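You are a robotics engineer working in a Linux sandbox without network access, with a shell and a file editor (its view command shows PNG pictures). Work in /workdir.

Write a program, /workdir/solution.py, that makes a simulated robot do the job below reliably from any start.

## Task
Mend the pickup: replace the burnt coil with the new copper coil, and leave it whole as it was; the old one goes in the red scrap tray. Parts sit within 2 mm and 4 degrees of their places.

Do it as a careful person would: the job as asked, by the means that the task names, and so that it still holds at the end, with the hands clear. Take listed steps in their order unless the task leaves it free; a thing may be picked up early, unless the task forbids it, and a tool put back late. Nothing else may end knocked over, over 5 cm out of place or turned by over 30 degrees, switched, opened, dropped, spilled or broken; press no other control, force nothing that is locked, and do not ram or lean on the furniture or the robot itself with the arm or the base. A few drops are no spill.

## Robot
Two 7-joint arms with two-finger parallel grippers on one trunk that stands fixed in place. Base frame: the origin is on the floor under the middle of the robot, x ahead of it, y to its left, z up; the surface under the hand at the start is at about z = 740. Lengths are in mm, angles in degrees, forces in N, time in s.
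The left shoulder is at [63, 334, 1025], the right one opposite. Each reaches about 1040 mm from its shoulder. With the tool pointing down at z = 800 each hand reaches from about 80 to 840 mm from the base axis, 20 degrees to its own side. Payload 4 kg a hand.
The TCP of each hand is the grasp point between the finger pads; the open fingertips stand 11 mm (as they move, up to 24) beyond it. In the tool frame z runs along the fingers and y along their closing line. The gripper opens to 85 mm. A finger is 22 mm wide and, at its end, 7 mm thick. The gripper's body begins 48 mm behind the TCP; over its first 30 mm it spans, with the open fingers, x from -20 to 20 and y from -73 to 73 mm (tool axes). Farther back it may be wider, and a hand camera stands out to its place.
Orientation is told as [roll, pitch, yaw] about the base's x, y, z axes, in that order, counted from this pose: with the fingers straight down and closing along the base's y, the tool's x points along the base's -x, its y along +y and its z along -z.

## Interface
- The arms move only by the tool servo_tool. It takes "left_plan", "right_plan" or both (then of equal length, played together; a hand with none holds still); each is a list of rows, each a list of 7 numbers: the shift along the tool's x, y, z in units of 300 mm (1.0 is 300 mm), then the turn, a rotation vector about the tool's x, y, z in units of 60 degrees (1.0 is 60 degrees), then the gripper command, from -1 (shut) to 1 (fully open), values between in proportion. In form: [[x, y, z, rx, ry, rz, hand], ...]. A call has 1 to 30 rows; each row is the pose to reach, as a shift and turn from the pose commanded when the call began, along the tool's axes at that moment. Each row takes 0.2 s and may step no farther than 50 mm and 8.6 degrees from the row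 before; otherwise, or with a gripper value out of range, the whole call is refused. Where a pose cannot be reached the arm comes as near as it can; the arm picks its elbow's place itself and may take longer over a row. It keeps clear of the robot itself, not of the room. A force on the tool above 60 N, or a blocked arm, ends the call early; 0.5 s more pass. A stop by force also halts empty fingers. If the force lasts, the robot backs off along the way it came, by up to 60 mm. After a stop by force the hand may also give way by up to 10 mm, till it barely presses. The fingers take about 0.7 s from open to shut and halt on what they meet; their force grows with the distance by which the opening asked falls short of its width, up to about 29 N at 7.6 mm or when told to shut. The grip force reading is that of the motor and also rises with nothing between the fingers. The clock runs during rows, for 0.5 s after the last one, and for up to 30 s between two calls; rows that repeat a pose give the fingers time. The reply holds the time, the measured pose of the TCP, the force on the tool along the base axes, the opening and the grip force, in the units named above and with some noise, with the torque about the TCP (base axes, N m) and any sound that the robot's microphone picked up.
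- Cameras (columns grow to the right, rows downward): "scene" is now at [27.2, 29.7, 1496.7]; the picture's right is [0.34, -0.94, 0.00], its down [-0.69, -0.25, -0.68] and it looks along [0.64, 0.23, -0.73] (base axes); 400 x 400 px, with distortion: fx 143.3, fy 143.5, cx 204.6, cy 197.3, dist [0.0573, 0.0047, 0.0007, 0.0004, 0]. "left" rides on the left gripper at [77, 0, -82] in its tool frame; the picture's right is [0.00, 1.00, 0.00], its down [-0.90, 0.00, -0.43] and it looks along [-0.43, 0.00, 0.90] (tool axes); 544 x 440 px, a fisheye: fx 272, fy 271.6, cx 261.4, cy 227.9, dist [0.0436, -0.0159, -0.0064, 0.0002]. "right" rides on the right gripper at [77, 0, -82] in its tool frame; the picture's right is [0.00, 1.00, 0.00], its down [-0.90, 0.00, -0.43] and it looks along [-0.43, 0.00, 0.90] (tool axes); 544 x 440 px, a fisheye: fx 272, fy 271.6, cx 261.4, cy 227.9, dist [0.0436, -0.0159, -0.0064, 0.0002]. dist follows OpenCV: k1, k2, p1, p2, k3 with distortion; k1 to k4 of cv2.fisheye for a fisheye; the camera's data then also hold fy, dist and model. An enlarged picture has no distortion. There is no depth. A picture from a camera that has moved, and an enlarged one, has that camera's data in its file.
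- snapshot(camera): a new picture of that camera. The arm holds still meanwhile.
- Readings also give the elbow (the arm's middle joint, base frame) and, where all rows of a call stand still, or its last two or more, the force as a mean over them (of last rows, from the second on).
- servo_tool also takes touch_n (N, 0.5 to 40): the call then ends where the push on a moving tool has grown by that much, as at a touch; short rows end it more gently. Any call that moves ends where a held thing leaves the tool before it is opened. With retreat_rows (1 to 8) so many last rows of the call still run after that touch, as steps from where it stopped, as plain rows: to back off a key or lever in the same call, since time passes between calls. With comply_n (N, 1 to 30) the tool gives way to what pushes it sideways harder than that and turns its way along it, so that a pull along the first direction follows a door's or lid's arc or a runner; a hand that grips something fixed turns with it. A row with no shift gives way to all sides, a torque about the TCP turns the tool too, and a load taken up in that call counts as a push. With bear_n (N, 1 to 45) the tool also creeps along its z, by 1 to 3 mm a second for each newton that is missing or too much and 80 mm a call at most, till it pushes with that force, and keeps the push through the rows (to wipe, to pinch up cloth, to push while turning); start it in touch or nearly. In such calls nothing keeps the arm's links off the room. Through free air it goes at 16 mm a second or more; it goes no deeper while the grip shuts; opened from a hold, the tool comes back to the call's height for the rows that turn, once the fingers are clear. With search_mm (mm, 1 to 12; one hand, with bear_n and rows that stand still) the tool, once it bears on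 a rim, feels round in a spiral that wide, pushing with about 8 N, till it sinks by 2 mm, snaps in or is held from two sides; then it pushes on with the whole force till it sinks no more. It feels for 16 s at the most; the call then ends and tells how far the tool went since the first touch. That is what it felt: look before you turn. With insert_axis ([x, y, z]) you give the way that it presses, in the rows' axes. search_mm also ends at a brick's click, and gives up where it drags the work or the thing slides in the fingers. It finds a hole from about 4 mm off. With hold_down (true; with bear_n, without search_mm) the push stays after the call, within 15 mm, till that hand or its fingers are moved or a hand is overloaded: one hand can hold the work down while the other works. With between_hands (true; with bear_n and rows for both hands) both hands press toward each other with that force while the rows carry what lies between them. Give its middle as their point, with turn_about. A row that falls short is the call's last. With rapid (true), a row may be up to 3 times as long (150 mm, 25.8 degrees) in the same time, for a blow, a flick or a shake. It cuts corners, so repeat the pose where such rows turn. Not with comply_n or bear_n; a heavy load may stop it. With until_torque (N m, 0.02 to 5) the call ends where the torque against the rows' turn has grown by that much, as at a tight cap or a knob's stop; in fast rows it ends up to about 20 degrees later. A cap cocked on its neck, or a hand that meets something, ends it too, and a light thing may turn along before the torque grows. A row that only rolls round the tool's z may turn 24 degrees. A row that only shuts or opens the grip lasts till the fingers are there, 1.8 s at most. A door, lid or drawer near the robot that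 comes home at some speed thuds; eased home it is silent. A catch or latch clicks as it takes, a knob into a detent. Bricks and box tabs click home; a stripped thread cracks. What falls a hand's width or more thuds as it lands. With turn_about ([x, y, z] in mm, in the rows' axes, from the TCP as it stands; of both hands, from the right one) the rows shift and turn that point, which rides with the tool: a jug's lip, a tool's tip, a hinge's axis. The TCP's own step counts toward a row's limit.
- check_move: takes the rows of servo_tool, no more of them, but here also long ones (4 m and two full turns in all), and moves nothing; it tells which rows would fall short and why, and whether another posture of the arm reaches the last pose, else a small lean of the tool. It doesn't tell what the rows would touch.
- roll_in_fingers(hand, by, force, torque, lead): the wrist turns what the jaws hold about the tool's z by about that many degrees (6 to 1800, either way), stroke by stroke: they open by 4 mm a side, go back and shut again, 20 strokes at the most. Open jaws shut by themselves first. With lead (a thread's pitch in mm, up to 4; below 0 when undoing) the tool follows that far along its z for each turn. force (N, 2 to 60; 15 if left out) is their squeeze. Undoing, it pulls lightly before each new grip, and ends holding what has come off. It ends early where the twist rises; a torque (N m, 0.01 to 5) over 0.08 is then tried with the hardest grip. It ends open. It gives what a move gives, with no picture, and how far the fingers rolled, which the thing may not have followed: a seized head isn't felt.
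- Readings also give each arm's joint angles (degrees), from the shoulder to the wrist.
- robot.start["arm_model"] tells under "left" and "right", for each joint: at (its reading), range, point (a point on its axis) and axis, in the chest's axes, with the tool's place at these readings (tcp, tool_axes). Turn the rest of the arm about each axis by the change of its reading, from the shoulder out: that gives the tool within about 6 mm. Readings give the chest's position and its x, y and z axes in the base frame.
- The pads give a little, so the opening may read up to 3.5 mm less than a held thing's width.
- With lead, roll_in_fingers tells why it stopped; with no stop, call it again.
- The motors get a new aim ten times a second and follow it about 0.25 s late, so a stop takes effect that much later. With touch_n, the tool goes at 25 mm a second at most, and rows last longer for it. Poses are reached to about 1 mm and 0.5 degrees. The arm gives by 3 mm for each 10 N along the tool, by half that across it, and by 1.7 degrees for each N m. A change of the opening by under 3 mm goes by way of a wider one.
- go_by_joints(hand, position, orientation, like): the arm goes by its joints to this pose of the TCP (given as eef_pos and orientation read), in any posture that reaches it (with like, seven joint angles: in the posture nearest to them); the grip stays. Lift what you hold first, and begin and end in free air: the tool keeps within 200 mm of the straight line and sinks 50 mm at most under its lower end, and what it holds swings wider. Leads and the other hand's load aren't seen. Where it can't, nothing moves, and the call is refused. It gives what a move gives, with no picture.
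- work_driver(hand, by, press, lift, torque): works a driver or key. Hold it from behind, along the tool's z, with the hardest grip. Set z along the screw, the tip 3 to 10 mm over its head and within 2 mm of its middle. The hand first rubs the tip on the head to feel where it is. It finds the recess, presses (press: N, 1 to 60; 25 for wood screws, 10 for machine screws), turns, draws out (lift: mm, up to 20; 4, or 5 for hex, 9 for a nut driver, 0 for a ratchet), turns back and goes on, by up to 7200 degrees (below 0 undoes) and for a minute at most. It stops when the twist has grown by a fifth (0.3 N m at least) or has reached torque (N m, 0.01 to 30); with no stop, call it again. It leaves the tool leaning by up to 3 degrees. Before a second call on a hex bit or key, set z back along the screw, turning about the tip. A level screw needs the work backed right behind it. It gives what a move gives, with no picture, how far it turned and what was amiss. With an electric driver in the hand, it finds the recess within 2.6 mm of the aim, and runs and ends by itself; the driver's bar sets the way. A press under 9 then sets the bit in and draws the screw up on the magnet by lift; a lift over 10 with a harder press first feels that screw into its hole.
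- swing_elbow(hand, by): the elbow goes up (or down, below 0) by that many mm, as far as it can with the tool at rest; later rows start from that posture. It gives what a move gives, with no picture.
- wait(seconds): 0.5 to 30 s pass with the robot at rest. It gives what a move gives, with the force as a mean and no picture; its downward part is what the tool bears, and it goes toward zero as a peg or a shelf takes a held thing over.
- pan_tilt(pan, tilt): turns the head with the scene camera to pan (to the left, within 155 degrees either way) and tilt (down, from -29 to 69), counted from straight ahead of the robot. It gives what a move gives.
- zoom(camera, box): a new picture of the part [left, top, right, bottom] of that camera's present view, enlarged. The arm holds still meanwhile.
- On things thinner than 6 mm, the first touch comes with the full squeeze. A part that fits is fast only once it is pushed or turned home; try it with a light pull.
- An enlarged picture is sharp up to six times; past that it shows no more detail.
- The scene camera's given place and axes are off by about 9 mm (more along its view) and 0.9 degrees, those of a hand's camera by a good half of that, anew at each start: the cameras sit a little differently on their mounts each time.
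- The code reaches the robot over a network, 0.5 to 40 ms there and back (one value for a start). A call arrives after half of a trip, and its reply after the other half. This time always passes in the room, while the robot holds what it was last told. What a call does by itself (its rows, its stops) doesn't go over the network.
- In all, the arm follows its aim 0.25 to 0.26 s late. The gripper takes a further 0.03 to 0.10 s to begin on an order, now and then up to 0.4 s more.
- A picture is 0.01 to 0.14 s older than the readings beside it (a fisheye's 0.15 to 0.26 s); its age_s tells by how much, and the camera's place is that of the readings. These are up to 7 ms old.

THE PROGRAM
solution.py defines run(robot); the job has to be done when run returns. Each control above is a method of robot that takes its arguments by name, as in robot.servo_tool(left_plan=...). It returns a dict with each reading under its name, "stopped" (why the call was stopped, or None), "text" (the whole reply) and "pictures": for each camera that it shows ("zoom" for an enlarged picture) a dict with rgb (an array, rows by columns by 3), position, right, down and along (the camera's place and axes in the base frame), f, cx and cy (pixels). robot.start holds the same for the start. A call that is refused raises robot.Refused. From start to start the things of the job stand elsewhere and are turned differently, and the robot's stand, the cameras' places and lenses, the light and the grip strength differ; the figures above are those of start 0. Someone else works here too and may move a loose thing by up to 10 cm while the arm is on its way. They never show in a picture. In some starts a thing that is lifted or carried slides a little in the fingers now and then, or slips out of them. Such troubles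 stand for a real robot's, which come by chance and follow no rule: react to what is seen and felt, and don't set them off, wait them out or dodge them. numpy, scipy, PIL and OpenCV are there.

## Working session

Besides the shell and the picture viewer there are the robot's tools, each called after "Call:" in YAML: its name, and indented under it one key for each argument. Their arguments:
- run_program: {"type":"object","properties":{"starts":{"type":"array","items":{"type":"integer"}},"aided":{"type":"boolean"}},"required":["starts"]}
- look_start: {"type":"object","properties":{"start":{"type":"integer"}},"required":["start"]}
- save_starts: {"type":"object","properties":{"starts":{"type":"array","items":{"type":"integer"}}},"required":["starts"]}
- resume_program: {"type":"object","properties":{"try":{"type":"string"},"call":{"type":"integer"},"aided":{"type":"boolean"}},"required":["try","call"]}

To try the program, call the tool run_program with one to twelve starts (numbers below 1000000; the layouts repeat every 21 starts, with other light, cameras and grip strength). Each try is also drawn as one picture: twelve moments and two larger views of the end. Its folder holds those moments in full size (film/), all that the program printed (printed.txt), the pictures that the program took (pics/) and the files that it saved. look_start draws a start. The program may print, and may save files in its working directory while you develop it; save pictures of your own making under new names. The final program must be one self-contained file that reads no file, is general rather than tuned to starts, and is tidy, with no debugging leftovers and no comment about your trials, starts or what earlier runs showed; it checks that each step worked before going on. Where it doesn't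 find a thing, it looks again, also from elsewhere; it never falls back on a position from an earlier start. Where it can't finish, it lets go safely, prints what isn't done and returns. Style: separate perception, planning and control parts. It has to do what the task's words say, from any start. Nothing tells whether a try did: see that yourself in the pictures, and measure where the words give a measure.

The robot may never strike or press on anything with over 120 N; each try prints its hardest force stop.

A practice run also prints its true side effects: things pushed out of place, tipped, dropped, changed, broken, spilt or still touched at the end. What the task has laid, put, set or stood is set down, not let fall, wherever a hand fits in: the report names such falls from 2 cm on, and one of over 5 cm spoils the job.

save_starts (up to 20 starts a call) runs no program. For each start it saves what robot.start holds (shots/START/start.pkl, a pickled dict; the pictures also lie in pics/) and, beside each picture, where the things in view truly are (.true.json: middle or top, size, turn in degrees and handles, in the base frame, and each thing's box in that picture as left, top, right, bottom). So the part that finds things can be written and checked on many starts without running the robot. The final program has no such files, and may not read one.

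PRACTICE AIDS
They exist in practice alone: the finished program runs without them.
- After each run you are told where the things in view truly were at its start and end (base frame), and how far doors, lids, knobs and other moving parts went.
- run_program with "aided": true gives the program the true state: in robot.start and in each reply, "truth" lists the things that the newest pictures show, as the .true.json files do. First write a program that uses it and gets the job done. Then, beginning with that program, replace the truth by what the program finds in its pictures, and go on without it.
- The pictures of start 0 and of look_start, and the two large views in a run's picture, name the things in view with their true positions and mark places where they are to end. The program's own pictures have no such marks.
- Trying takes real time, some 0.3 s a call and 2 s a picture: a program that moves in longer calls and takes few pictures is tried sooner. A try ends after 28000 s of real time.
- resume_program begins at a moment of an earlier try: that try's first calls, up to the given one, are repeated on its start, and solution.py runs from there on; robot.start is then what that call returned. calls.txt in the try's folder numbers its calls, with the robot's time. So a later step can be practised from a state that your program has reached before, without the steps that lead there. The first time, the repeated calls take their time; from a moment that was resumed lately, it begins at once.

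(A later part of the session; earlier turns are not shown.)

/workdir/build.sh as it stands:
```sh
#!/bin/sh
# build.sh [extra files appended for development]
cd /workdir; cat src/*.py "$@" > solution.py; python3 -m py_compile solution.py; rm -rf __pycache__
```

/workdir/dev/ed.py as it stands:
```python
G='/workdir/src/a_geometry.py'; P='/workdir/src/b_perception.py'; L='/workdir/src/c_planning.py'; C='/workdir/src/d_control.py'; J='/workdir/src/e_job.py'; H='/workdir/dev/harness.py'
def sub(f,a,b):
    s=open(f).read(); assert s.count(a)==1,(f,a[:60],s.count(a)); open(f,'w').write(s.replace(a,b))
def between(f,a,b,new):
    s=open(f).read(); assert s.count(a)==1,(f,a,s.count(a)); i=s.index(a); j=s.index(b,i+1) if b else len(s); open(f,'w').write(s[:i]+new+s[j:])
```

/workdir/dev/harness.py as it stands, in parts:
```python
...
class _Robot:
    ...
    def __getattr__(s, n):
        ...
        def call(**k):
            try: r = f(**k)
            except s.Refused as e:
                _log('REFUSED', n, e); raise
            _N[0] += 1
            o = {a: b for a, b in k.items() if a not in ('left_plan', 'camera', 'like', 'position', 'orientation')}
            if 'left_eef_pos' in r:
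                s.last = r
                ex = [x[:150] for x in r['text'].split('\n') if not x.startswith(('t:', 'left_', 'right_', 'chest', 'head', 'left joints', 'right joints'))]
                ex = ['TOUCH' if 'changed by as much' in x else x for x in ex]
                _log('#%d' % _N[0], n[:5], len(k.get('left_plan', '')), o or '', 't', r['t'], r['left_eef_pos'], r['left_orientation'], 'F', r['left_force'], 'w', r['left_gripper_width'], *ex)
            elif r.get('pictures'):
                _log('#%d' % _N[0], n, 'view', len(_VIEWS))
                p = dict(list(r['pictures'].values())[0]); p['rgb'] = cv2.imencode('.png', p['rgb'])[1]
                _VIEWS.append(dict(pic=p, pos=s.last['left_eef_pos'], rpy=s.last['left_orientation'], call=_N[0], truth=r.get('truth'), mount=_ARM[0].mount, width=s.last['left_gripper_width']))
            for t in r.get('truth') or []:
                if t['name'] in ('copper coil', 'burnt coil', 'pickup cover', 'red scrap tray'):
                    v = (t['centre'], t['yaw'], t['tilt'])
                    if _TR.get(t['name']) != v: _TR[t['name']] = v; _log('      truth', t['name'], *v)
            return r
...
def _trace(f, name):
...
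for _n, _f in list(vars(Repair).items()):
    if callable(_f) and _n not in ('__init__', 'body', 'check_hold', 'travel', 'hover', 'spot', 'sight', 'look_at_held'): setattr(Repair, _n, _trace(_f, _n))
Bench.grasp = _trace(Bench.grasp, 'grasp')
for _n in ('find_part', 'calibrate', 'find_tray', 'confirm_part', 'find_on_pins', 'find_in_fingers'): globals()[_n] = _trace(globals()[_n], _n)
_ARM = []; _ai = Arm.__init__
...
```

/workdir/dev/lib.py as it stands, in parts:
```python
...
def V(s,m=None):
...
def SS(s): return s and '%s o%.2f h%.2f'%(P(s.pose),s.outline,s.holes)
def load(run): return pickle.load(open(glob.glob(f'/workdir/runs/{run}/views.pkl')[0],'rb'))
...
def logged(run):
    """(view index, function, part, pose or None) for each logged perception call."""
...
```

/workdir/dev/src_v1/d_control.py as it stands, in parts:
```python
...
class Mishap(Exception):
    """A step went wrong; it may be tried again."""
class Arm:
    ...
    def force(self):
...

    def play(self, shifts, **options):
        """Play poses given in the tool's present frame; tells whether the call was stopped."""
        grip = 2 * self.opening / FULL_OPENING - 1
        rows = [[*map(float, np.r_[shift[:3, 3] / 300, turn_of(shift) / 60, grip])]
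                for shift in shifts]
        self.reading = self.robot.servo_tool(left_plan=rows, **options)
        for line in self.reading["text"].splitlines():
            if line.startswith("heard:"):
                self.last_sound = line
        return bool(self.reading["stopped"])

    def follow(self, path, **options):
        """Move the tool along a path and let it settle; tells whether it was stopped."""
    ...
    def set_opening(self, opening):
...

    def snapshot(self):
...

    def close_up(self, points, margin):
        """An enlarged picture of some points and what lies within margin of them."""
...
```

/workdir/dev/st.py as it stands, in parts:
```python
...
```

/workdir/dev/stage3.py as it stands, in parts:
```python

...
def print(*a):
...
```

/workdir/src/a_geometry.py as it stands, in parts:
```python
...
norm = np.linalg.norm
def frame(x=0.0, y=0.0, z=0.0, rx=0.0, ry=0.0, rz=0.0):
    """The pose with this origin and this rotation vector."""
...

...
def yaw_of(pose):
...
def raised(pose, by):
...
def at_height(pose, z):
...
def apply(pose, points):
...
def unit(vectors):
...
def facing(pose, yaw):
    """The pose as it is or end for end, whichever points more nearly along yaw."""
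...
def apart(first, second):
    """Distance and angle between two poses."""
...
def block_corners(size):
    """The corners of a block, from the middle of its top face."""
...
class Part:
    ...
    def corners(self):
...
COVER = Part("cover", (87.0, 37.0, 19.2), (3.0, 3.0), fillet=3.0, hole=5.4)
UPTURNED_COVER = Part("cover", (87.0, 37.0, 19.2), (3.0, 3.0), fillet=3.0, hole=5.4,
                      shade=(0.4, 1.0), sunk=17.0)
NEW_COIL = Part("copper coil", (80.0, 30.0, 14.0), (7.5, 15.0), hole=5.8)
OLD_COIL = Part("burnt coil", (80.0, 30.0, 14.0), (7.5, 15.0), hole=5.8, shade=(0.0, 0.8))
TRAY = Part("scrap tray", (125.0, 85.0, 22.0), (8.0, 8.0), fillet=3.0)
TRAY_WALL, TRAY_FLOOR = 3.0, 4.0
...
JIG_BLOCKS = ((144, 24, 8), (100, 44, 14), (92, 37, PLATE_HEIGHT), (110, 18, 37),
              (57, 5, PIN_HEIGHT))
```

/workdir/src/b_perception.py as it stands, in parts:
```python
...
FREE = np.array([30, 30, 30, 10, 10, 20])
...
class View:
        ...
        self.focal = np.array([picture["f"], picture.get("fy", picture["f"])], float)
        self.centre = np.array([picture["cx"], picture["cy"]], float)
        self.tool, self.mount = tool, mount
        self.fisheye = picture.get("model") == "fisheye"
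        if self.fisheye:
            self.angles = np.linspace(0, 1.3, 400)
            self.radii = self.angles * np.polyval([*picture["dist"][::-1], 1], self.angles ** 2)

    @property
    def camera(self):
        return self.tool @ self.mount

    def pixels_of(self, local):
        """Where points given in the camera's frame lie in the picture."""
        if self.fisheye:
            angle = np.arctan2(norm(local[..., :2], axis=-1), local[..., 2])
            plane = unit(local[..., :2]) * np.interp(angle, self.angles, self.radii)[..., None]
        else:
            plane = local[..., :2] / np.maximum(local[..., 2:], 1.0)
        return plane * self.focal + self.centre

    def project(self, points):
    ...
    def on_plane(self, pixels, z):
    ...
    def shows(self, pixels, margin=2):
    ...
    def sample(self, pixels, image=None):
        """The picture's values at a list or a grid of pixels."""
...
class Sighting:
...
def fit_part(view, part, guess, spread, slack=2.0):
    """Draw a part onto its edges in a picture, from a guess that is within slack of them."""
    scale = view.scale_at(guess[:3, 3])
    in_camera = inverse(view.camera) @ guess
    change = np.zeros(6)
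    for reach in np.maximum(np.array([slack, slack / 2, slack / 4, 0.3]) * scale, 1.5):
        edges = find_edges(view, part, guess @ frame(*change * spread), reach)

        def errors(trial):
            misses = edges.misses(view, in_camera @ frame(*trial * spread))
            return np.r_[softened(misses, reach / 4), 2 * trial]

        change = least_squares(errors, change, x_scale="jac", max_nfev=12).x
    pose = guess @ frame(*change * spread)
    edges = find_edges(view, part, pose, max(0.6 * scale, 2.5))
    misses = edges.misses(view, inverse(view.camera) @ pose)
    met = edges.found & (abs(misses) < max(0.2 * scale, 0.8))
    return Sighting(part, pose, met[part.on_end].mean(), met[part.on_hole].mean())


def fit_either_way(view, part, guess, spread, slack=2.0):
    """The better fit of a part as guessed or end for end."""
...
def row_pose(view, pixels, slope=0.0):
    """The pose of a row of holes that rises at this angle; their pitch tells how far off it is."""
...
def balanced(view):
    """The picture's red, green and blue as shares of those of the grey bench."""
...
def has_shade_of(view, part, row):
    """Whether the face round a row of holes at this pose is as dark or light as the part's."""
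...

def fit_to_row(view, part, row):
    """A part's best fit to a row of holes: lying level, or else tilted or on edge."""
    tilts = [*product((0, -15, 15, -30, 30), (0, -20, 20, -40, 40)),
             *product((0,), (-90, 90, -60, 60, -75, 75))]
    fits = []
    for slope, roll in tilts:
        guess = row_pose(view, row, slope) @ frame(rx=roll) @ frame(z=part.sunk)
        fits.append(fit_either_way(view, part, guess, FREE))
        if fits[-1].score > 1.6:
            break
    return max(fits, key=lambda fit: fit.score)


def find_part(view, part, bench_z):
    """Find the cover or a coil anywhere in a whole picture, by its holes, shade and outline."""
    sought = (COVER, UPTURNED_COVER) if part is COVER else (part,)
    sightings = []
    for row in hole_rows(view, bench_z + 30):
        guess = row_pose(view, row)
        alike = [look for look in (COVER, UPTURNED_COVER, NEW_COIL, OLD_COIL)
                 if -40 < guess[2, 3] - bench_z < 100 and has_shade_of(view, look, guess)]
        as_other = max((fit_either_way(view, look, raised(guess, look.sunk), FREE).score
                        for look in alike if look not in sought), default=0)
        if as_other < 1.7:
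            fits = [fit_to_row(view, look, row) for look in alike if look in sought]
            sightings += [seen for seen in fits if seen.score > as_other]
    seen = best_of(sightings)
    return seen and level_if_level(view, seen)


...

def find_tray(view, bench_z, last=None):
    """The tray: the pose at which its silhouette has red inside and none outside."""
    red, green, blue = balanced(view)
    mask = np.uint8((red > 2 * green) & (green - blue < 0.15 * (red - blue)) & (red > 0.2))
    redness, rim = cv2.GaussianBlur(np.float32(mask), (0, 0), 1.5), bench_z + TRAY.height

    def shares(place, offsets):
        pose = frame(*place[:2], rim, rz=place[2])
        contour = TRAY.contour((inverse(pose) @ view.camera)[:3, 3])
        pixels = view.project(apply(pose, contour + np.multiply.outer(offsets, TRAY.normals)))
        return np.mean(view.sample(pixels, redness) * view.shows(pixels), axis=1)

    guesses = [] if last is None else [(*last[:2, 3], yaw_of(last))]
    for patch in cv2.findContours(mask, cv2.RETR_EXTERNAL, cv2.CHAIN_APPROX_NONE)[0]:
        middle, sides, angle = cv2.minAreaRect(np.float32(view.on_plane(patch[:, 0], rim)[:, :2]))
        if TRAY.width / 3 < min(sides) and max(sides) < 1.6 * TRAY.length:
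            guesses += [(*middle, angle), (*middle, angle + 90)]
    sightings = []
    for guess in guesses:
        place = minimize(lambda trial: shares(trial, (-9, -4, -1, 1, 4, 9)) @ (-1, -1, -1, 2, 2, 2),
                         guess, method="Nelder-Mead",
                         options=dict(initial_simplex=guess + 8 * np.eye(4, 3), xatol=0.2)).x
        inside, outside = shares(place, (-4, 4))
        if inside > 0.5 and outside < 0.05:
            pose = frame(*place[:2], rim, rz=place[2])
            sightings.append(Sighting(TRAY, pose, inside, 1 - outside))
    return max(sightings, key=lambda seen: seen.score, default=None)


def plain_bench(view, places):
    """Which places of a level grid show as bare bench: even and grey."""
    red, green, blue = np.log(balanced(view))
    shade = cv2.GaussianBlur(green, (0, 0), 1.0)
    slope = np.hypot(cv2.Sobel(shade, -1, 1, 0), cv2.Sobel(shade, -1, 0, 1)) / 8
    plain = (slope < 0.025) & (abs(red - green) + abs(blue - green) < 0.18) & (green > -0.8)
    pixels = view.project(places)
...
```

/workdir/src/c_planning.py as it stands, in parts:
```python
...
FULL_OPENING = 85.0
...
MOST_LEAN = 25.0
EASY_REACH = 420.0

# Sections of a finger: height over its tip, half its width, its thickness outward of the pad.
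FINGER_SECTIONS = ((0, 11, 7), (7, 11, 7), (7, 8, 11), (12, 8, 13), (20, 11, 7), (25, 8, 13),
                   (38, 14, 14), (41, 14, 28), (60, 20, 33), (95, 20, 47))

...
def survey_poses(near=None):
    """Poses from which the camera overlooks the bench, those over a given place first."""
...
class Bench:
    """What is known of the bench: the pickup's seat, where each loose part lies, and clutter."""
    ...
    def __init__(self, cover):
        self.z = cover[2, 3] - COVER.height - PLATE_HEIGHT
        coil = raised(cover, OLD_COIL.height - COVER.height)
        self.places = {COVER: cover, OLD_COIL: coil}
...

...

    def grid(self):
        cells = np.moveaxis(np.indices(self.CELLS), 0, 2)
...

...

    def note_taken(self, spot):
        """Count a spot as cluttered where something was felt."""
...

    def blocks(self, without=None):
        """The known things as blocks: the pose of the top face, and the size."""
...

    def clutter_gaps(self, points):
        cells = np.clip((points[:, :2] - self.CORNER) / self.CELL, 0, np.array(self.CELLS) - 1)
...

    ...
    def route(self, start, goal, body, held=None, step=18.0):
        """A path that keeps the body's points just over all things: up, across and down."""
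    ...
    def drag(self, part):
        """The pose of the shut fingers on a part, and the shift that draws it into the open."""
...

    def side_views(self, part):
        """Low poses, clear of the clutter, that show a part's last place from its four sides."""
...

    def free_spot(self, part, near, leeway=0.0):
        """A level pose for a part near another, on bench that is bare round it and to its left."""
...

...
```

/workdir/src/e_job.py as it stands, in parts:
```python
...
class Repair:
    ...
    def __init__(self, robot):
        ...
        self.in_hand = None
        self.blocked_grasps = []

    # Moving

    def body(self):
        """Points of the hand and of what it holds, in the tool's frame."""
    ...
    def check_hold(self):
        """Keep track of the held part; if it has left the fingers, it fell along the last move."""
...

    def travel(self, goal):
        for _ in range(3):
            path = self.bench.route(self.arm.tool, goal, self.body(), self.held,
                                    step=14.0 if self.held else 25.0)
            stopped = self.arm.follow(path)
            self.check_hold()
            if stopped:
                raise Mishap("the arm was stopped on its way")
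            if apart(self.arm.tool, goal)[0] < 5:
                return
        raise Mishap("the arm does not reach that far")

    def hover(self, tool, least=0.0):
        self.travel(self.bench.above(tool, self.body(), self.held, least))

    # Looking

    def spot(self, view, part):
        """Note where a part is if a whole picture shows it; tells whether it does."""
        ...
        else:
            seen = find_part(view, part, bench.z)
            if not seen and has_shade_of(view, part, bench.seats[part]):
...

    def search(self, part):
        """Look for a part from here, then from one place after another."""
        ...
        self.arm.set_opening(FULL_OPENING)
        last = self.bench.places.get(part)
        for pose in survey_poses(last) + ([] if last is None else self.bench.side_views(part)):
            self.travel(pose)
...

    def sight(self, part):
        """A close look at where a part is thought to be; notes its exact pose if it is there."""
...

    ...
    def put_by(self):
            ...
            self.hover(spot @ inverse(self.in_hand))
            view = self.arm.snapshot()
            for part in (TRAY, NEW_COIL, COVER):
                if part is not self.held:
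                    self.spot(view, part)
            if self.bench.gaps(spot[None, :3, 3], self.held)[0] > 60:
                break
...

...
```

View /tmp/m.png

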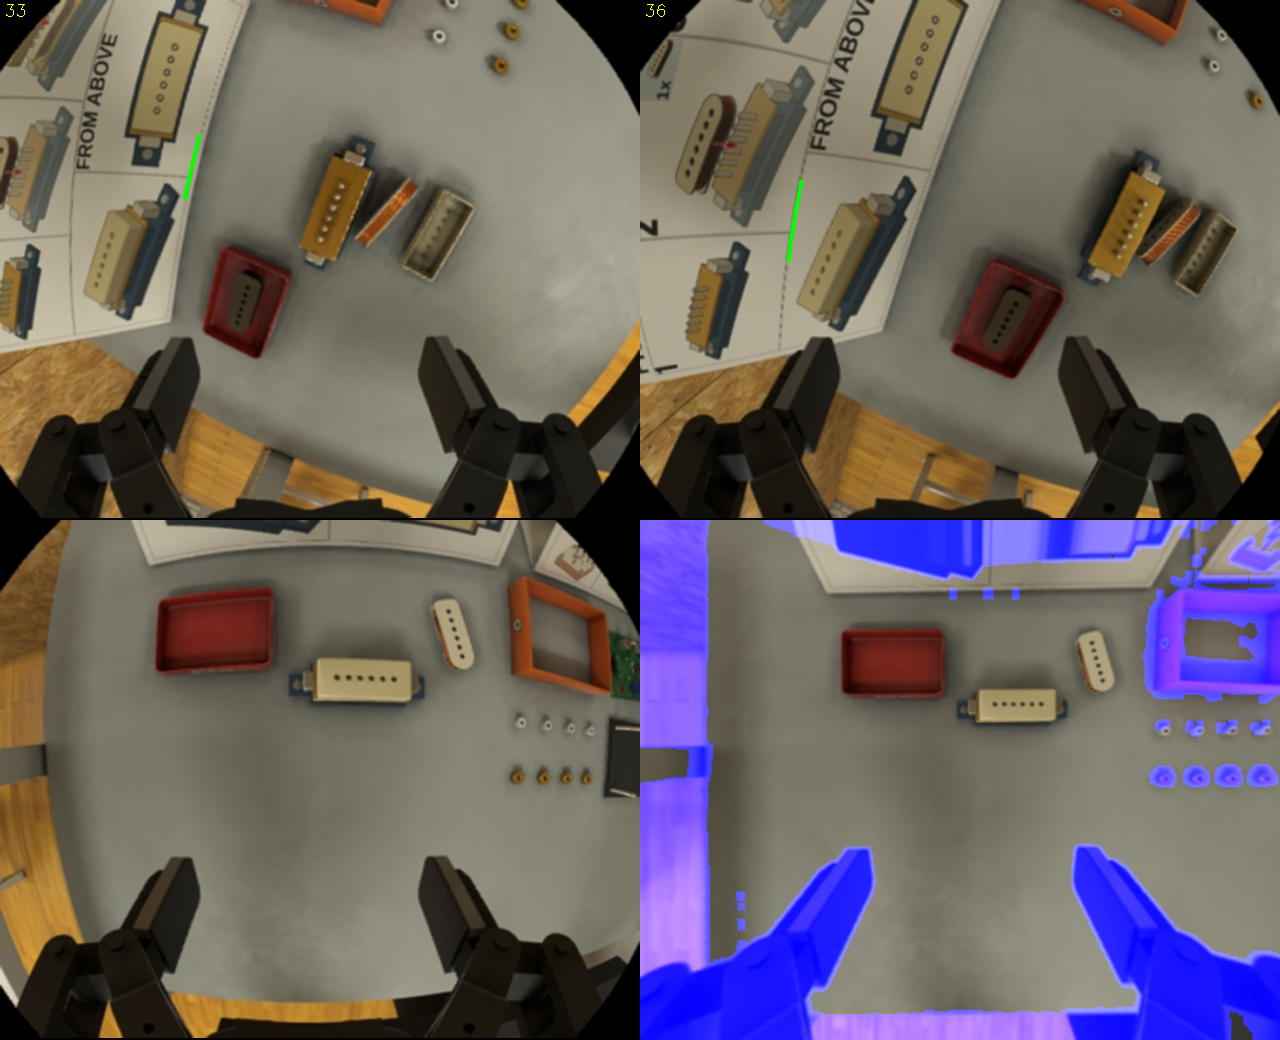

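```bash
cd /workdir && cat > /tmp/e.py <<'EOF'
exec(open('/workdir/dev/ed.py').read())
sub(P,'''    met = edges.found & (abs(misses) < max(0.2 * scale, 0.8))
''','''    face_on = unit(view.camera[:3, 3] - pose[:3, 3]) @ pose[:3, 2] > 0.35
    met = face_on & edges.found & (abs(misses) < max(0.2 * scale, 0.8))
''')
between(P,'def fit_to_row(','        guess = row_pose(view, row, slope)','''def fit_to_row(view, part, row):
    """A part's best fit to a row of holes: lying level, or else tilted."""
    fits = []
    for slope, roll in product((0, -15, 15, -30, 30), (0, -20, 20, -40, 40)):
''')
sub(P,'''def find_part(view, part, bench_z):
    """Find the cover or a coil anywhere in a whole picture, by its holes, shade and outline."""''','''def find_part(view, part, bench_z, far_x=np.inf):
    """Find the cover or a coil anywhere short of far_x, by its holes, shade and outline."""''')
sub(P,'''        alike = [look for look in (COVER, UPTURNED_COVER, NEW_COIL, OLD_COIL)
                 if -40 < guess[2, 3] - bench_z < 100 and has_shade_of(view, look, guess)]
''','''        if guess[0, 3] > far_x or not -40 < guess[2, 3] - bench_z < 100:
            continue
        alike = [look for look in (COVER, UPTURNED_COVER, NEW_COIL, OLD_COIL)
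                 if has_shade_of(view, look, guess)]
''')
between(P,'def find_tray(','    def shares(','''def tray_red(view):
    """How much of each pixel's surroundings has the red of the tray."""
    red, green, blue = balanced(view)
    mask = (red > 2 * green) & (green - blue < 0.15 * (red - blue)) & (red > 0.2)
    return cv2.GaussianBlur(np.float32(mask), (0, 0), 1.5)


def patches(mask):
    """The outline, as columns and rows, of each patch of a mask."""
    found, _ = cv2.findContours(np.uint8(mask), cv2.RETR_EXTERNAL, cv2.CHAIN_APPROX_NONE)
    return [outline[:, 0] for outline in found]


def without_specks(mask):
    return cv2.morphologyEx(np.uint8(mask), cv2.MORPH_OPEN, np.ones((5, 5))) > 0


def find_tray(view, bench_z, last=None):
    """The tray: the pose at which its silhouette has red inside and none outside."""
    redness, rim = tray_red(view), bench_z + TRAY.height

''')
sub(P,'''    for patch in cv2.findContours(mask, cv2.RETR_EXTERNAL, cv2.CHAIN_APPROX_NONE)[0]:
        middle, sides, angle = cv2.minAreaRect(np.float32(view.on_plane(patch[:, 0], rim)[:, :2]))''','''    for patch in patches(redness > 0.5):
        middle, sides, angle = cv2.minAreaRect(np.float32(view.on_plane(patch, rim)[:, :2]))''')
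open(P,'a').write('''

def find_strays(view, places, was_bare):
    """Level poses along the patches of a part's size that have turned up on bare bench."""
    red = view.sample(view.project(places), tray_red(view)) > 0.3
    poses = []
    for patch in patches(without_specks(was_bare & ~red & ~plain_bench(view, places))):
        outline = places[patch[:, 1], patch[:, 0]]
        middle, sides, angle = cv2.minAreaRect(np.float32(outline[:, :2]))
        if 0.6 < max(sides) / COVER.length < 1.4 and min(sides) < 1.6 * COVER.width:
            poses.append(frame(*middle, outline[0, 2], rz=angle + 90 * (sides[0] < sides[1])))
    return poses
''')
between(L,'    def grid(self):','    def note_taken(','''    def grid(self, height=0.0):
        cells = np.moveaxis(np.indices(self.CELLS), 0, 2)
        return np.dstack([self.CORNER + self.CELL * cells, np.full(self.CELLS, self.z + height)])

    def hidden(self, view, blocks, margin, height=0.0):
        """Which places of the grid lie behind some blocks in a picture, or within margin."""
        mask = np.zeros(self.CELLS, np.uint8)
        for pose, size in blocks:
            pixels = view.project(apply(pose, block_corners(size)))
            cells = (view.on_plane(pixels, self.z + height)[:, :2] - self.CORNER) / self.CELL
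            cv2.fillConvexPoly(mask, cv2.convexHull(np.int32(np.rint(cells[:, ::-1]))), 1)
        return self.distances(mask > 0) <= margin

    def distances(self, mask):
        return self.CELL * cv2.distanceTransform(np.uint8(~mask), cv2.DIST_L2, 5)

    def map_clutter(self):
        beyond = self.grid()[..., 0] > self.far_x
        self.to_clutter = self.distances(without_specks(~self.bare) | beyond)

    def note_clutter(self, view):
        """Count as clutter all that no picture has shown to be bare bench or a known thing."""
        self.bare |= plain_bench(view, self.grid()) | self.hidden(view, self.blocks(), 14)
        self.map_clutter()

    def note_on_edge(self, view, part):
        """Take a new patch near a lost part's last place for that part standing on edge."""
        places, last = self.grid(part.width / 2), self.places[part]
        others = self.blocks(part, TRAY)
        was_bare = ((self.to_clutter > 8) & ~self.hidden(view, others, 5, part.width / 2)
                    & (norm(places[..., :2] - last[:2, 3], axis=2) < 140))
        strays = find_strays(view, places, was_bare)
        if strays:
            nearest = min(strays, key=lambda pose: apart(pose, last)[0])
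            self.places[part] = (facing(nearest, yaw_of(last))
                                 @ frame(y=-part.height / 2, rx=90))
        return bool(strays)

''')
between(L,'    def blocks(self','    def clutter_gaps','''    def blocks(self, *without):
        """The known things as blocks: the pose of the top face, and the size."""
        blocks = [(at_height(self.seats[COVER], self.z + size[2]), size) for size in JIG_BLOCKS]
        for part, pose in self.places.items():
            length, width, height = part.length, part.width, part.height
            if part in without:
                continue
            if part is TRAY:
                blocks.append((raised(pose, TRAY_FLOOR - height), (length, width, TRAY_FLOOR)))
                for side in (-0.5, 0.5):
                    blocks += [
                        (pose @ frame(x=side * (length - TRAY_WALL)), (TRAY_WALL, width, height)),
                        (pose @ frame(y=side * (width - TRAY_WALL)), (length, TRAY_WALL, height))]
            else:
                blocks.append((pose, (length, width, height)))
        return blocks

''')
between(L,'    def side_views(','    def free_spot(','')
sub(L,'''        coil = raised(cover, OLD''','''        self.far_x = cover[0, 3] + ROOM_BEHIND_JIG
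        coil = raised(cover, OLD''')
sub(L,'EASY_REACH = 420.0\n','''EASY_REACH = 420.0

# The work area ends at the leaflet, whose drawings are not to be taken for parts.
ROOM_BEHIND_JIG = 150.0
''')
sub(J,'find_part(view, part, bench.z)','find_part(view, part, bench.z, bench.far_x)')
between(J,'        last = self.bench.places.get(part)\n','    def sight(','''        last, views = self.bench.places.get(part), []
        for pose in survey_poses(last):
            self.travel(pose)
            views.append(self.arm.snapshot())
            if self.spot(views[-1], part):
                return
        if last is not None and part is not TRAY:
            self.spot_others(views[0], part)
            if self.bench.note_on_edge(views[0], part):
                return
        raise Mishap(f"the {part.name} is nowhere to be seen")

''')
sub(J,'''    def search(self, part):''','''    def spot_others(self, view, part):
        for other in (TRAY, NEW_COIL, COVER):
            if other is not part:
                self.spot(view, other)

    def search(self, part):''')
sub(J,'''            view = self.arm.snapshot()
            for part in (TRAY, NEW_COIL, COVER):
                if part is not self.held:
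                    self.spot(view, part)
''','''            self.spot_others(self.arm.snapshot(), self.held)
''')
between(J,'    def travel(self, goal):','    def hover(','''    def travel(self, goal):
        """Go over the known things to a pose. After a bump, back off and feel the way from then."""
        for _ in range(3):
            start = self.arm.tool
            path = self.bench.route(start, goal, self.body(), self.held,
                                    step=14.0 if self.held else 25.0)
            stopped = self.arm.follow(path, **self.caution)
            self.check_hold()
            if stopped and not self.arm.lost_hold:
                self.caution = {"touch_n": 8}
                self.arm.follow(self.bench.route(self.arm.tool, start, self.body(), self.held))
                raise Mishap("the arm met something on its way")
            if apart(self.arm.tool, goal)[0] < 5:
                return
        raise Mishap("the arm does not reach that far")

''')
sub(J,'        self.blocked_grasps = []\n\n    # Moving','        self.blocked_grasps = []\n        self.caution = {}\n\n    # Moving')
between(C,'    @property\n    def force(self)','    def play(','''    @property
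    def lost_hold(self):
        return "left the tool" in str(self.reading["stopped"])

''')
sub(H,"'spot', 'sight'","'spot', 'spot_others', 'persist', 'shut_on', 'sight'")
sub(H,"Bench.grasp = _trace(Bench.grasp, 'grasp')","Bench.grasp = _trace(Bench.grasp, 'grasp'); Bench.drag = _trace(Bench.drag, 'drag')")
sub(H,"'find_on_pins', 'find_in_fingers')","'find_on_pins', 'find_in_fingers', 'find_strays')")
sub(H,"ex = ['TOUCH' if","ex = ['LEFT:%s' % ('left the tool' in str(r['stopped'])) if 'left the tool' in x else 'TOUCH' if")
EOF
python3 /tmp/e.py; grep -n "\.force\b" src/*.py; ./build.sh dev/harness.py dev/stage3.py
cat > /tmp/t.py <<'EOF'
exec(open('/workdir/dev/lib.py').read())
r='020_start2'; S=load(r); Lg=logged(r)
b=Bench(frame(705,250,789,rz=-90))
for vi,f,part,pose in Lg:
    if vi==7 and pose is not None: b.places[part]=pose
b.note_clutter(V(S[7]))
for vi,f,part,pose in Lg:
    if vi<31 and pose is not None: b.places[part]=pose
b.places[COVER]=at_height(b.places[COVER],759)
for i in (31,32,33):
    b.places[NEW_COIL]=frame(700,230,800,rz=-100); print(b.note_on_edge(V(S[i]),NEW_COIL),b.middle(NEW_COIL),yaw_of(b.places[NEW_COIL]),b.drag(NEW_COIL)[1])
for i in (33,34,35,36):
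    t=time.time(); print([SS(find_part(V(S[i]),p,740)) for p in (NEW_COIL,COVER,OLD_COIL)],time.time()-t)
EOF
python3 /tmp/t.py
```

```text
True [654.  233.  754.8] -90.00000000000003 [-12.5  -21.65   0.  ]
True [742.35 225.81 754.8 ] -94.57392120361328 [24.92 -1.99  0.  ]
True [651.  230.  754.8] -90.00000000000003 [ 12.5  -21.65   0.  ]
['[908.3  280.   696.1   28.71 -15.29 101.2 ] o0.47 h0.99', '[604.27 234.63 760.54   0.    -0.   -92.79] o0.75 h0.98', '[765.2  398.46 759.12   0.    -0.    90.08] o1.00 h0.98'] 3.568648338317871
[None, None, None] 7.101337432861328
[None, '[715.56 257.39 800.85 -19.64 -18.82 -82.84] o0.58 h0.94', '[765.2  398.6  759.04   0.     0.    90.08] o1.00 h1.00'] 11.256425380706787
[None, '[608.99 233.75 757.28 -16.5   -0.06 -92.85] o0.73 h0.97', '[765.6  398.04 758.49  -0.    -0.    90.25] o1.00 h1.00'] 33.81117129325867
```

```bash
cd /workdir && cat > /tmp/e.py <<'EOF'
exec(open('/workdir/dev/ed.py').read())
between(P,'def fit_to_row(','def find_part(','''def fit_to_row(view, part, row):
    """A part's best fit to a row of holes: about level or, in an enlarged picture, tilted."""
    fits = []
    for slope, roll in product((0, -15, 15, -30, 30), (0, -20, 20, -40, 40)):
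        guess = row_pose(view, row, slope) @ frame(rx=roll) @ frame(z=part.sunk)
        fits.append(fit_either_way(view, part, guess, FREE))
        if view.fisheye or fits[-1].score > 1.6:
            break
    return max(fits, key=lambda fit: fit.score)


''')
between(P,'def plain_bench(','        outline = places[','''def bench_grey(view):
    """Which pixels have the grey of the bench, in light or in shadow."""
    red, green, blue = np.log(balanced(view))
    return (abs(red - green) + abs(blue - green) < 0.18) & (green > -0.8)


def plain_bench(view, places):
    """Which places of a level grid show as bare bench: even and grey."""
    shade = cv2.GaussianBlur(np.log(view.image[..., 1] + 3), (0, 0), 1.0)
    slope = np.hypot(cv2.Sobel(shade, -1, 1, 0), cv2.Sobel(shade, -1, 0, 1)) / 8
    plain, pixels = np.float32(bench_grey(view) & (slope < 0.025)), view.project(places)
    return (view.sample(pixels, plain) > 0.5) & view.shows(pixels)


def find_strays(view, places, was_bare):
    """Level poses along the patches of a part's size that have turned up on bare bench."""
    pixels, poses = view.project(places), []
    odd = (view.sample(pixels, tray_red(view) + bench_grey(view)) < 0.4) & view.shows(pixels)
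    for patch in patches(without_specks(odd & was_bare)):
''')
between(J,'    def search(self, part):','    def sight(','''    def search(self, part):
        """Look for a part from here, then from one place after another."""
        if self.spot(self.arm.snapshot(), part):
            return
        self.hover(self.arm.tool, least=30)
        self.arm.set_opening(FULL_OPENING)
        last, close_ups = self.bench.places.get(part), []
        for pose in survey_poses(last):
            self.travel(pose)
            if self.spot(self.arm.snapshot(), part):
                return
            if last is not None and part is not TRAY and len(close_ups) < 3:
                close_ups.append(self.arm.close_up(apply(last, part.corners()), 55))
                if self.spot(close_ups[-1], part):
                    return
        for view in close_ups:
            self.spot_others(view, part)
            if self.bench.note_on_edge(view, part):
                return
        raise Mishap(f"the {part.name} is nowhere to be seen")

''')
EOF
python3 /tmp/e.py; ./build.sh dev/harness.py dev/stage3.py; python3 /tmp/t.py
```

```text
True [665.8 231.4 754.8] -108.43494415283205 [-16.59  18.71   0.  ]
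True [660.  236.  754.8] -90.00000000000003 [-21.65 -12.5    0.  ]
True [659.  235.  754.8] -90.00000000000003 [-21.65 -12.5    0.  ]
[None, '[604.27 234.63 760.54   0.    -0.   -92.79] o0.75 h0.98', '[765.2  398.46 759.12   0.    -0.    90.08] o1.00 h0.98'] 1.0322153568267822
[None, None, None] 0.908668041229248
[None, '[713.91 256.21 801.04 -13.13 -15.43 -84.14] o0.47 h0.89', '[765.2  398.6  759.04   0.     0.    90.08] o1.00 h1.00'] 1.8010985851287842
[None, '[604.68 233.98 758.56  -0.    -0.   -92.63] o0.59 h0.98', '[765.6  398.04 758.49  -0.    -0.    90.25] o1.00 h1.00'] 4.731755495071411
```

Call:
run_program:
  starts: [2]
  aided: true

```text
start 2: the program ran to its end; ended at 561 s after 347 calls; force stops 0; side effects: none; picture: runs/021_start2/film.png
truly, at the start (base frame, mm): copper coil middle [767.0, 144.0, 747.0], turned -165.0 degrees; pickup cover middle [705.0, 250.0, 780.0], turned -90.0 degrees; scrap top [765.0, 400.0, 744.0], turned -90.0 degrees; steel rule middle [520.0, 640.0, 940.0], turned 8.0 degrees; beaker of water middle [360.0, 670.0, 995.0], turned 0.0 degrees; masking tape middle [580.0, 730.0, 952.0], turned 0.0 degrees; tremolo spring middle [478.0, 755.0, 944.0], turned 75.0 degrees; tremolo spring middle [460.0, 770.0, 944.0], turned 60.0 degrees; glass cleaning dish middle [370.0, 780.0, 958.0], turned 0.0 degrees; brass thumb nut middle [610.0, -32.0, 745.0], turned -90.0 degrees; brass thumb nut middle [610.0, 11.0, 745.0], turned -90.0 degrees; brass thumb nut middle [610.0, -75.0, 745.0], turned -90.0 degrees; spare potentiometer middle [562.0, 840.0, 955.0], turned 0.0 degrees; brass thumb nut middle [610.0, 54.0, 745.0], turned -90.0 degrees; red scrap tray middle [765.0, 400.0, 751.0],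 turned -90.0 degrees; sanding block middle [480.0, 860.0, 955.0], turned 30.0 degrees
truly, at the end (base frame, mm): copper coil middle [705.0, 250.0, 777.0], turned -90.0 degrees; pickup cover middle [705.0, 250.0, 780.0], turned -90.0 degrees; burnt coil middle [767.0, 400.0, 751.0], turned 90.0 degrees; scrap top [765.0, 400.0, 744.0], turned -90.0 degrees; red scrap tray middle [765.0, 400.0, 751.0], turned -90.0 degrees; brass thumb nut middle [610.0, 54.0, 745.0], turned -90.0 degrees; spacer middle [675.0, 54.0, 745.0], turned -90.0 degrees; steel rule middle [520.0, 640.0, 940.0], turned 8.0 degrees; brass thumb nut middle [610.0, 11.0, 745.0], turned -90.0 degrees; spacer middle [675.0, 11.0, 745.0], turned -90.0 degrees; pickup leaflet middle [965.0, 280.0, 873.0], turned -89.0 degrees; brass thumb nut middle [610.0, -32.0, 745.0], turned -90.0 degrees; spacer middle [675.0, -32.0, 745.0], turned -90.0 degrees; pedal base middle [640.0, -200.0, 768.0], turned -90.0 degrees; pedal shell middle [785.0, -14.0, 760.0], turned -93.0 degrees; masking tape middle [580.0, 730.0, 952.0], turned 0.0 degrees
The pickup is mended.
```

```bash
cd /workdir && python3 dev/st.py '021*'; awk '/find_strays/{f=1} f' runs/021_start2/log.txt | grep -v "in hand" | sed 's/^ *//' | cut -c1-130 | head -22
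```

```text
021_start2 
  cover y19 -> [841, 239, 758] -66 90 cannot made out from c; DRAG 
  burnt coil y-23 -> [667, 236, 753] -93 25 met something way down; met something way down; DRAG do not fit side ; DRAG do not fit side ; 
  copper coil y-25 -> [773, 257, 747] 67 180
< find_strays ([835.1 247.8 759.3 | 0.0 0.0 114.0]) 0.0s
> drag_clear cover
< drag cover ([831.6 248.2 764.5 | -8.6 5.0 113.6], [-22.84528852 -10.15346209   0.        ]) 0.1s
#188 servo 16  t 271.6 [833.1, 247.5, 797.0] [-9.3, 5.6, 113.6] F [-0.6, -0.1, 0.3] w 85.4
#189 servo 5  t 273.9 [833.0, 247.5, 796.8] [-9.3, 5.6, 113.5] F [-0.1, -0.2, 0.5] w 19.2
truth pickup cover [841.0, 239.0, 759.0] -66.0 90
#190 servo 20 {'touch_n': 4} t 275.3 [833.0, 248.0, 796.8] [-9.3, 5.7, 113.6] F [-0.5, 0.7, 1.3] w 19.2 TOUCH
#191 servo 3  t 276.4 [833.0, 248.1, 796.6] [-9.2, 5.6, 113.6] F [0.8, 1.2, 2.6] w 19.2
#192 servo 9 {'touch_n': 20} t 278.7 [811.2, 238.9, 796.7] [-9.4, 5.6, 113.6] F [1.3, 1.1, 4.9] w 19.2
truth pickup cover [819.0, 230.0, 759.0] -66.0 90
#193 servo 5  t 280.2 [810.2, 237.4, 832.9] [-9.1, 5.5, 113.5] F [-0.2, 0.7, -0.2] w 19.2
truth pickup cover [818.0, 229.0, 795.0] -66.0 90
#194 servo 5  t 282.1 [810.2, 237.4, 832.8] [-9.1, 5.5, 113.5] F [0.5, -0.5, 0.4] w 51.0
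truth pickup cover [837.0, 243.0, 749.0] -79.0 0
> search cover
#195 snapshot view 91
< find_part cover [836.4 242.7 758.8 | 0.0 0.0 -78.4] o0.97 h0.97 0.2s
< grasp cover [831.3 250.9 768.3 | -9.5 3.0 101.3] open 51 gap 2.0 cost 5.8 1.0s
#196 servo 4  t 284.7 [830.9, 251.2, 807.4] [-10.0, 3.1, 101.3] F [0.7, -0.4, -0.6] w 51.0
#197 zoom view 92
< confirm_part cover [836.7 244.0 760.9 | -0.0 0.0 -78.3] o0.98 h0.96 0.1s
> grip cover
```

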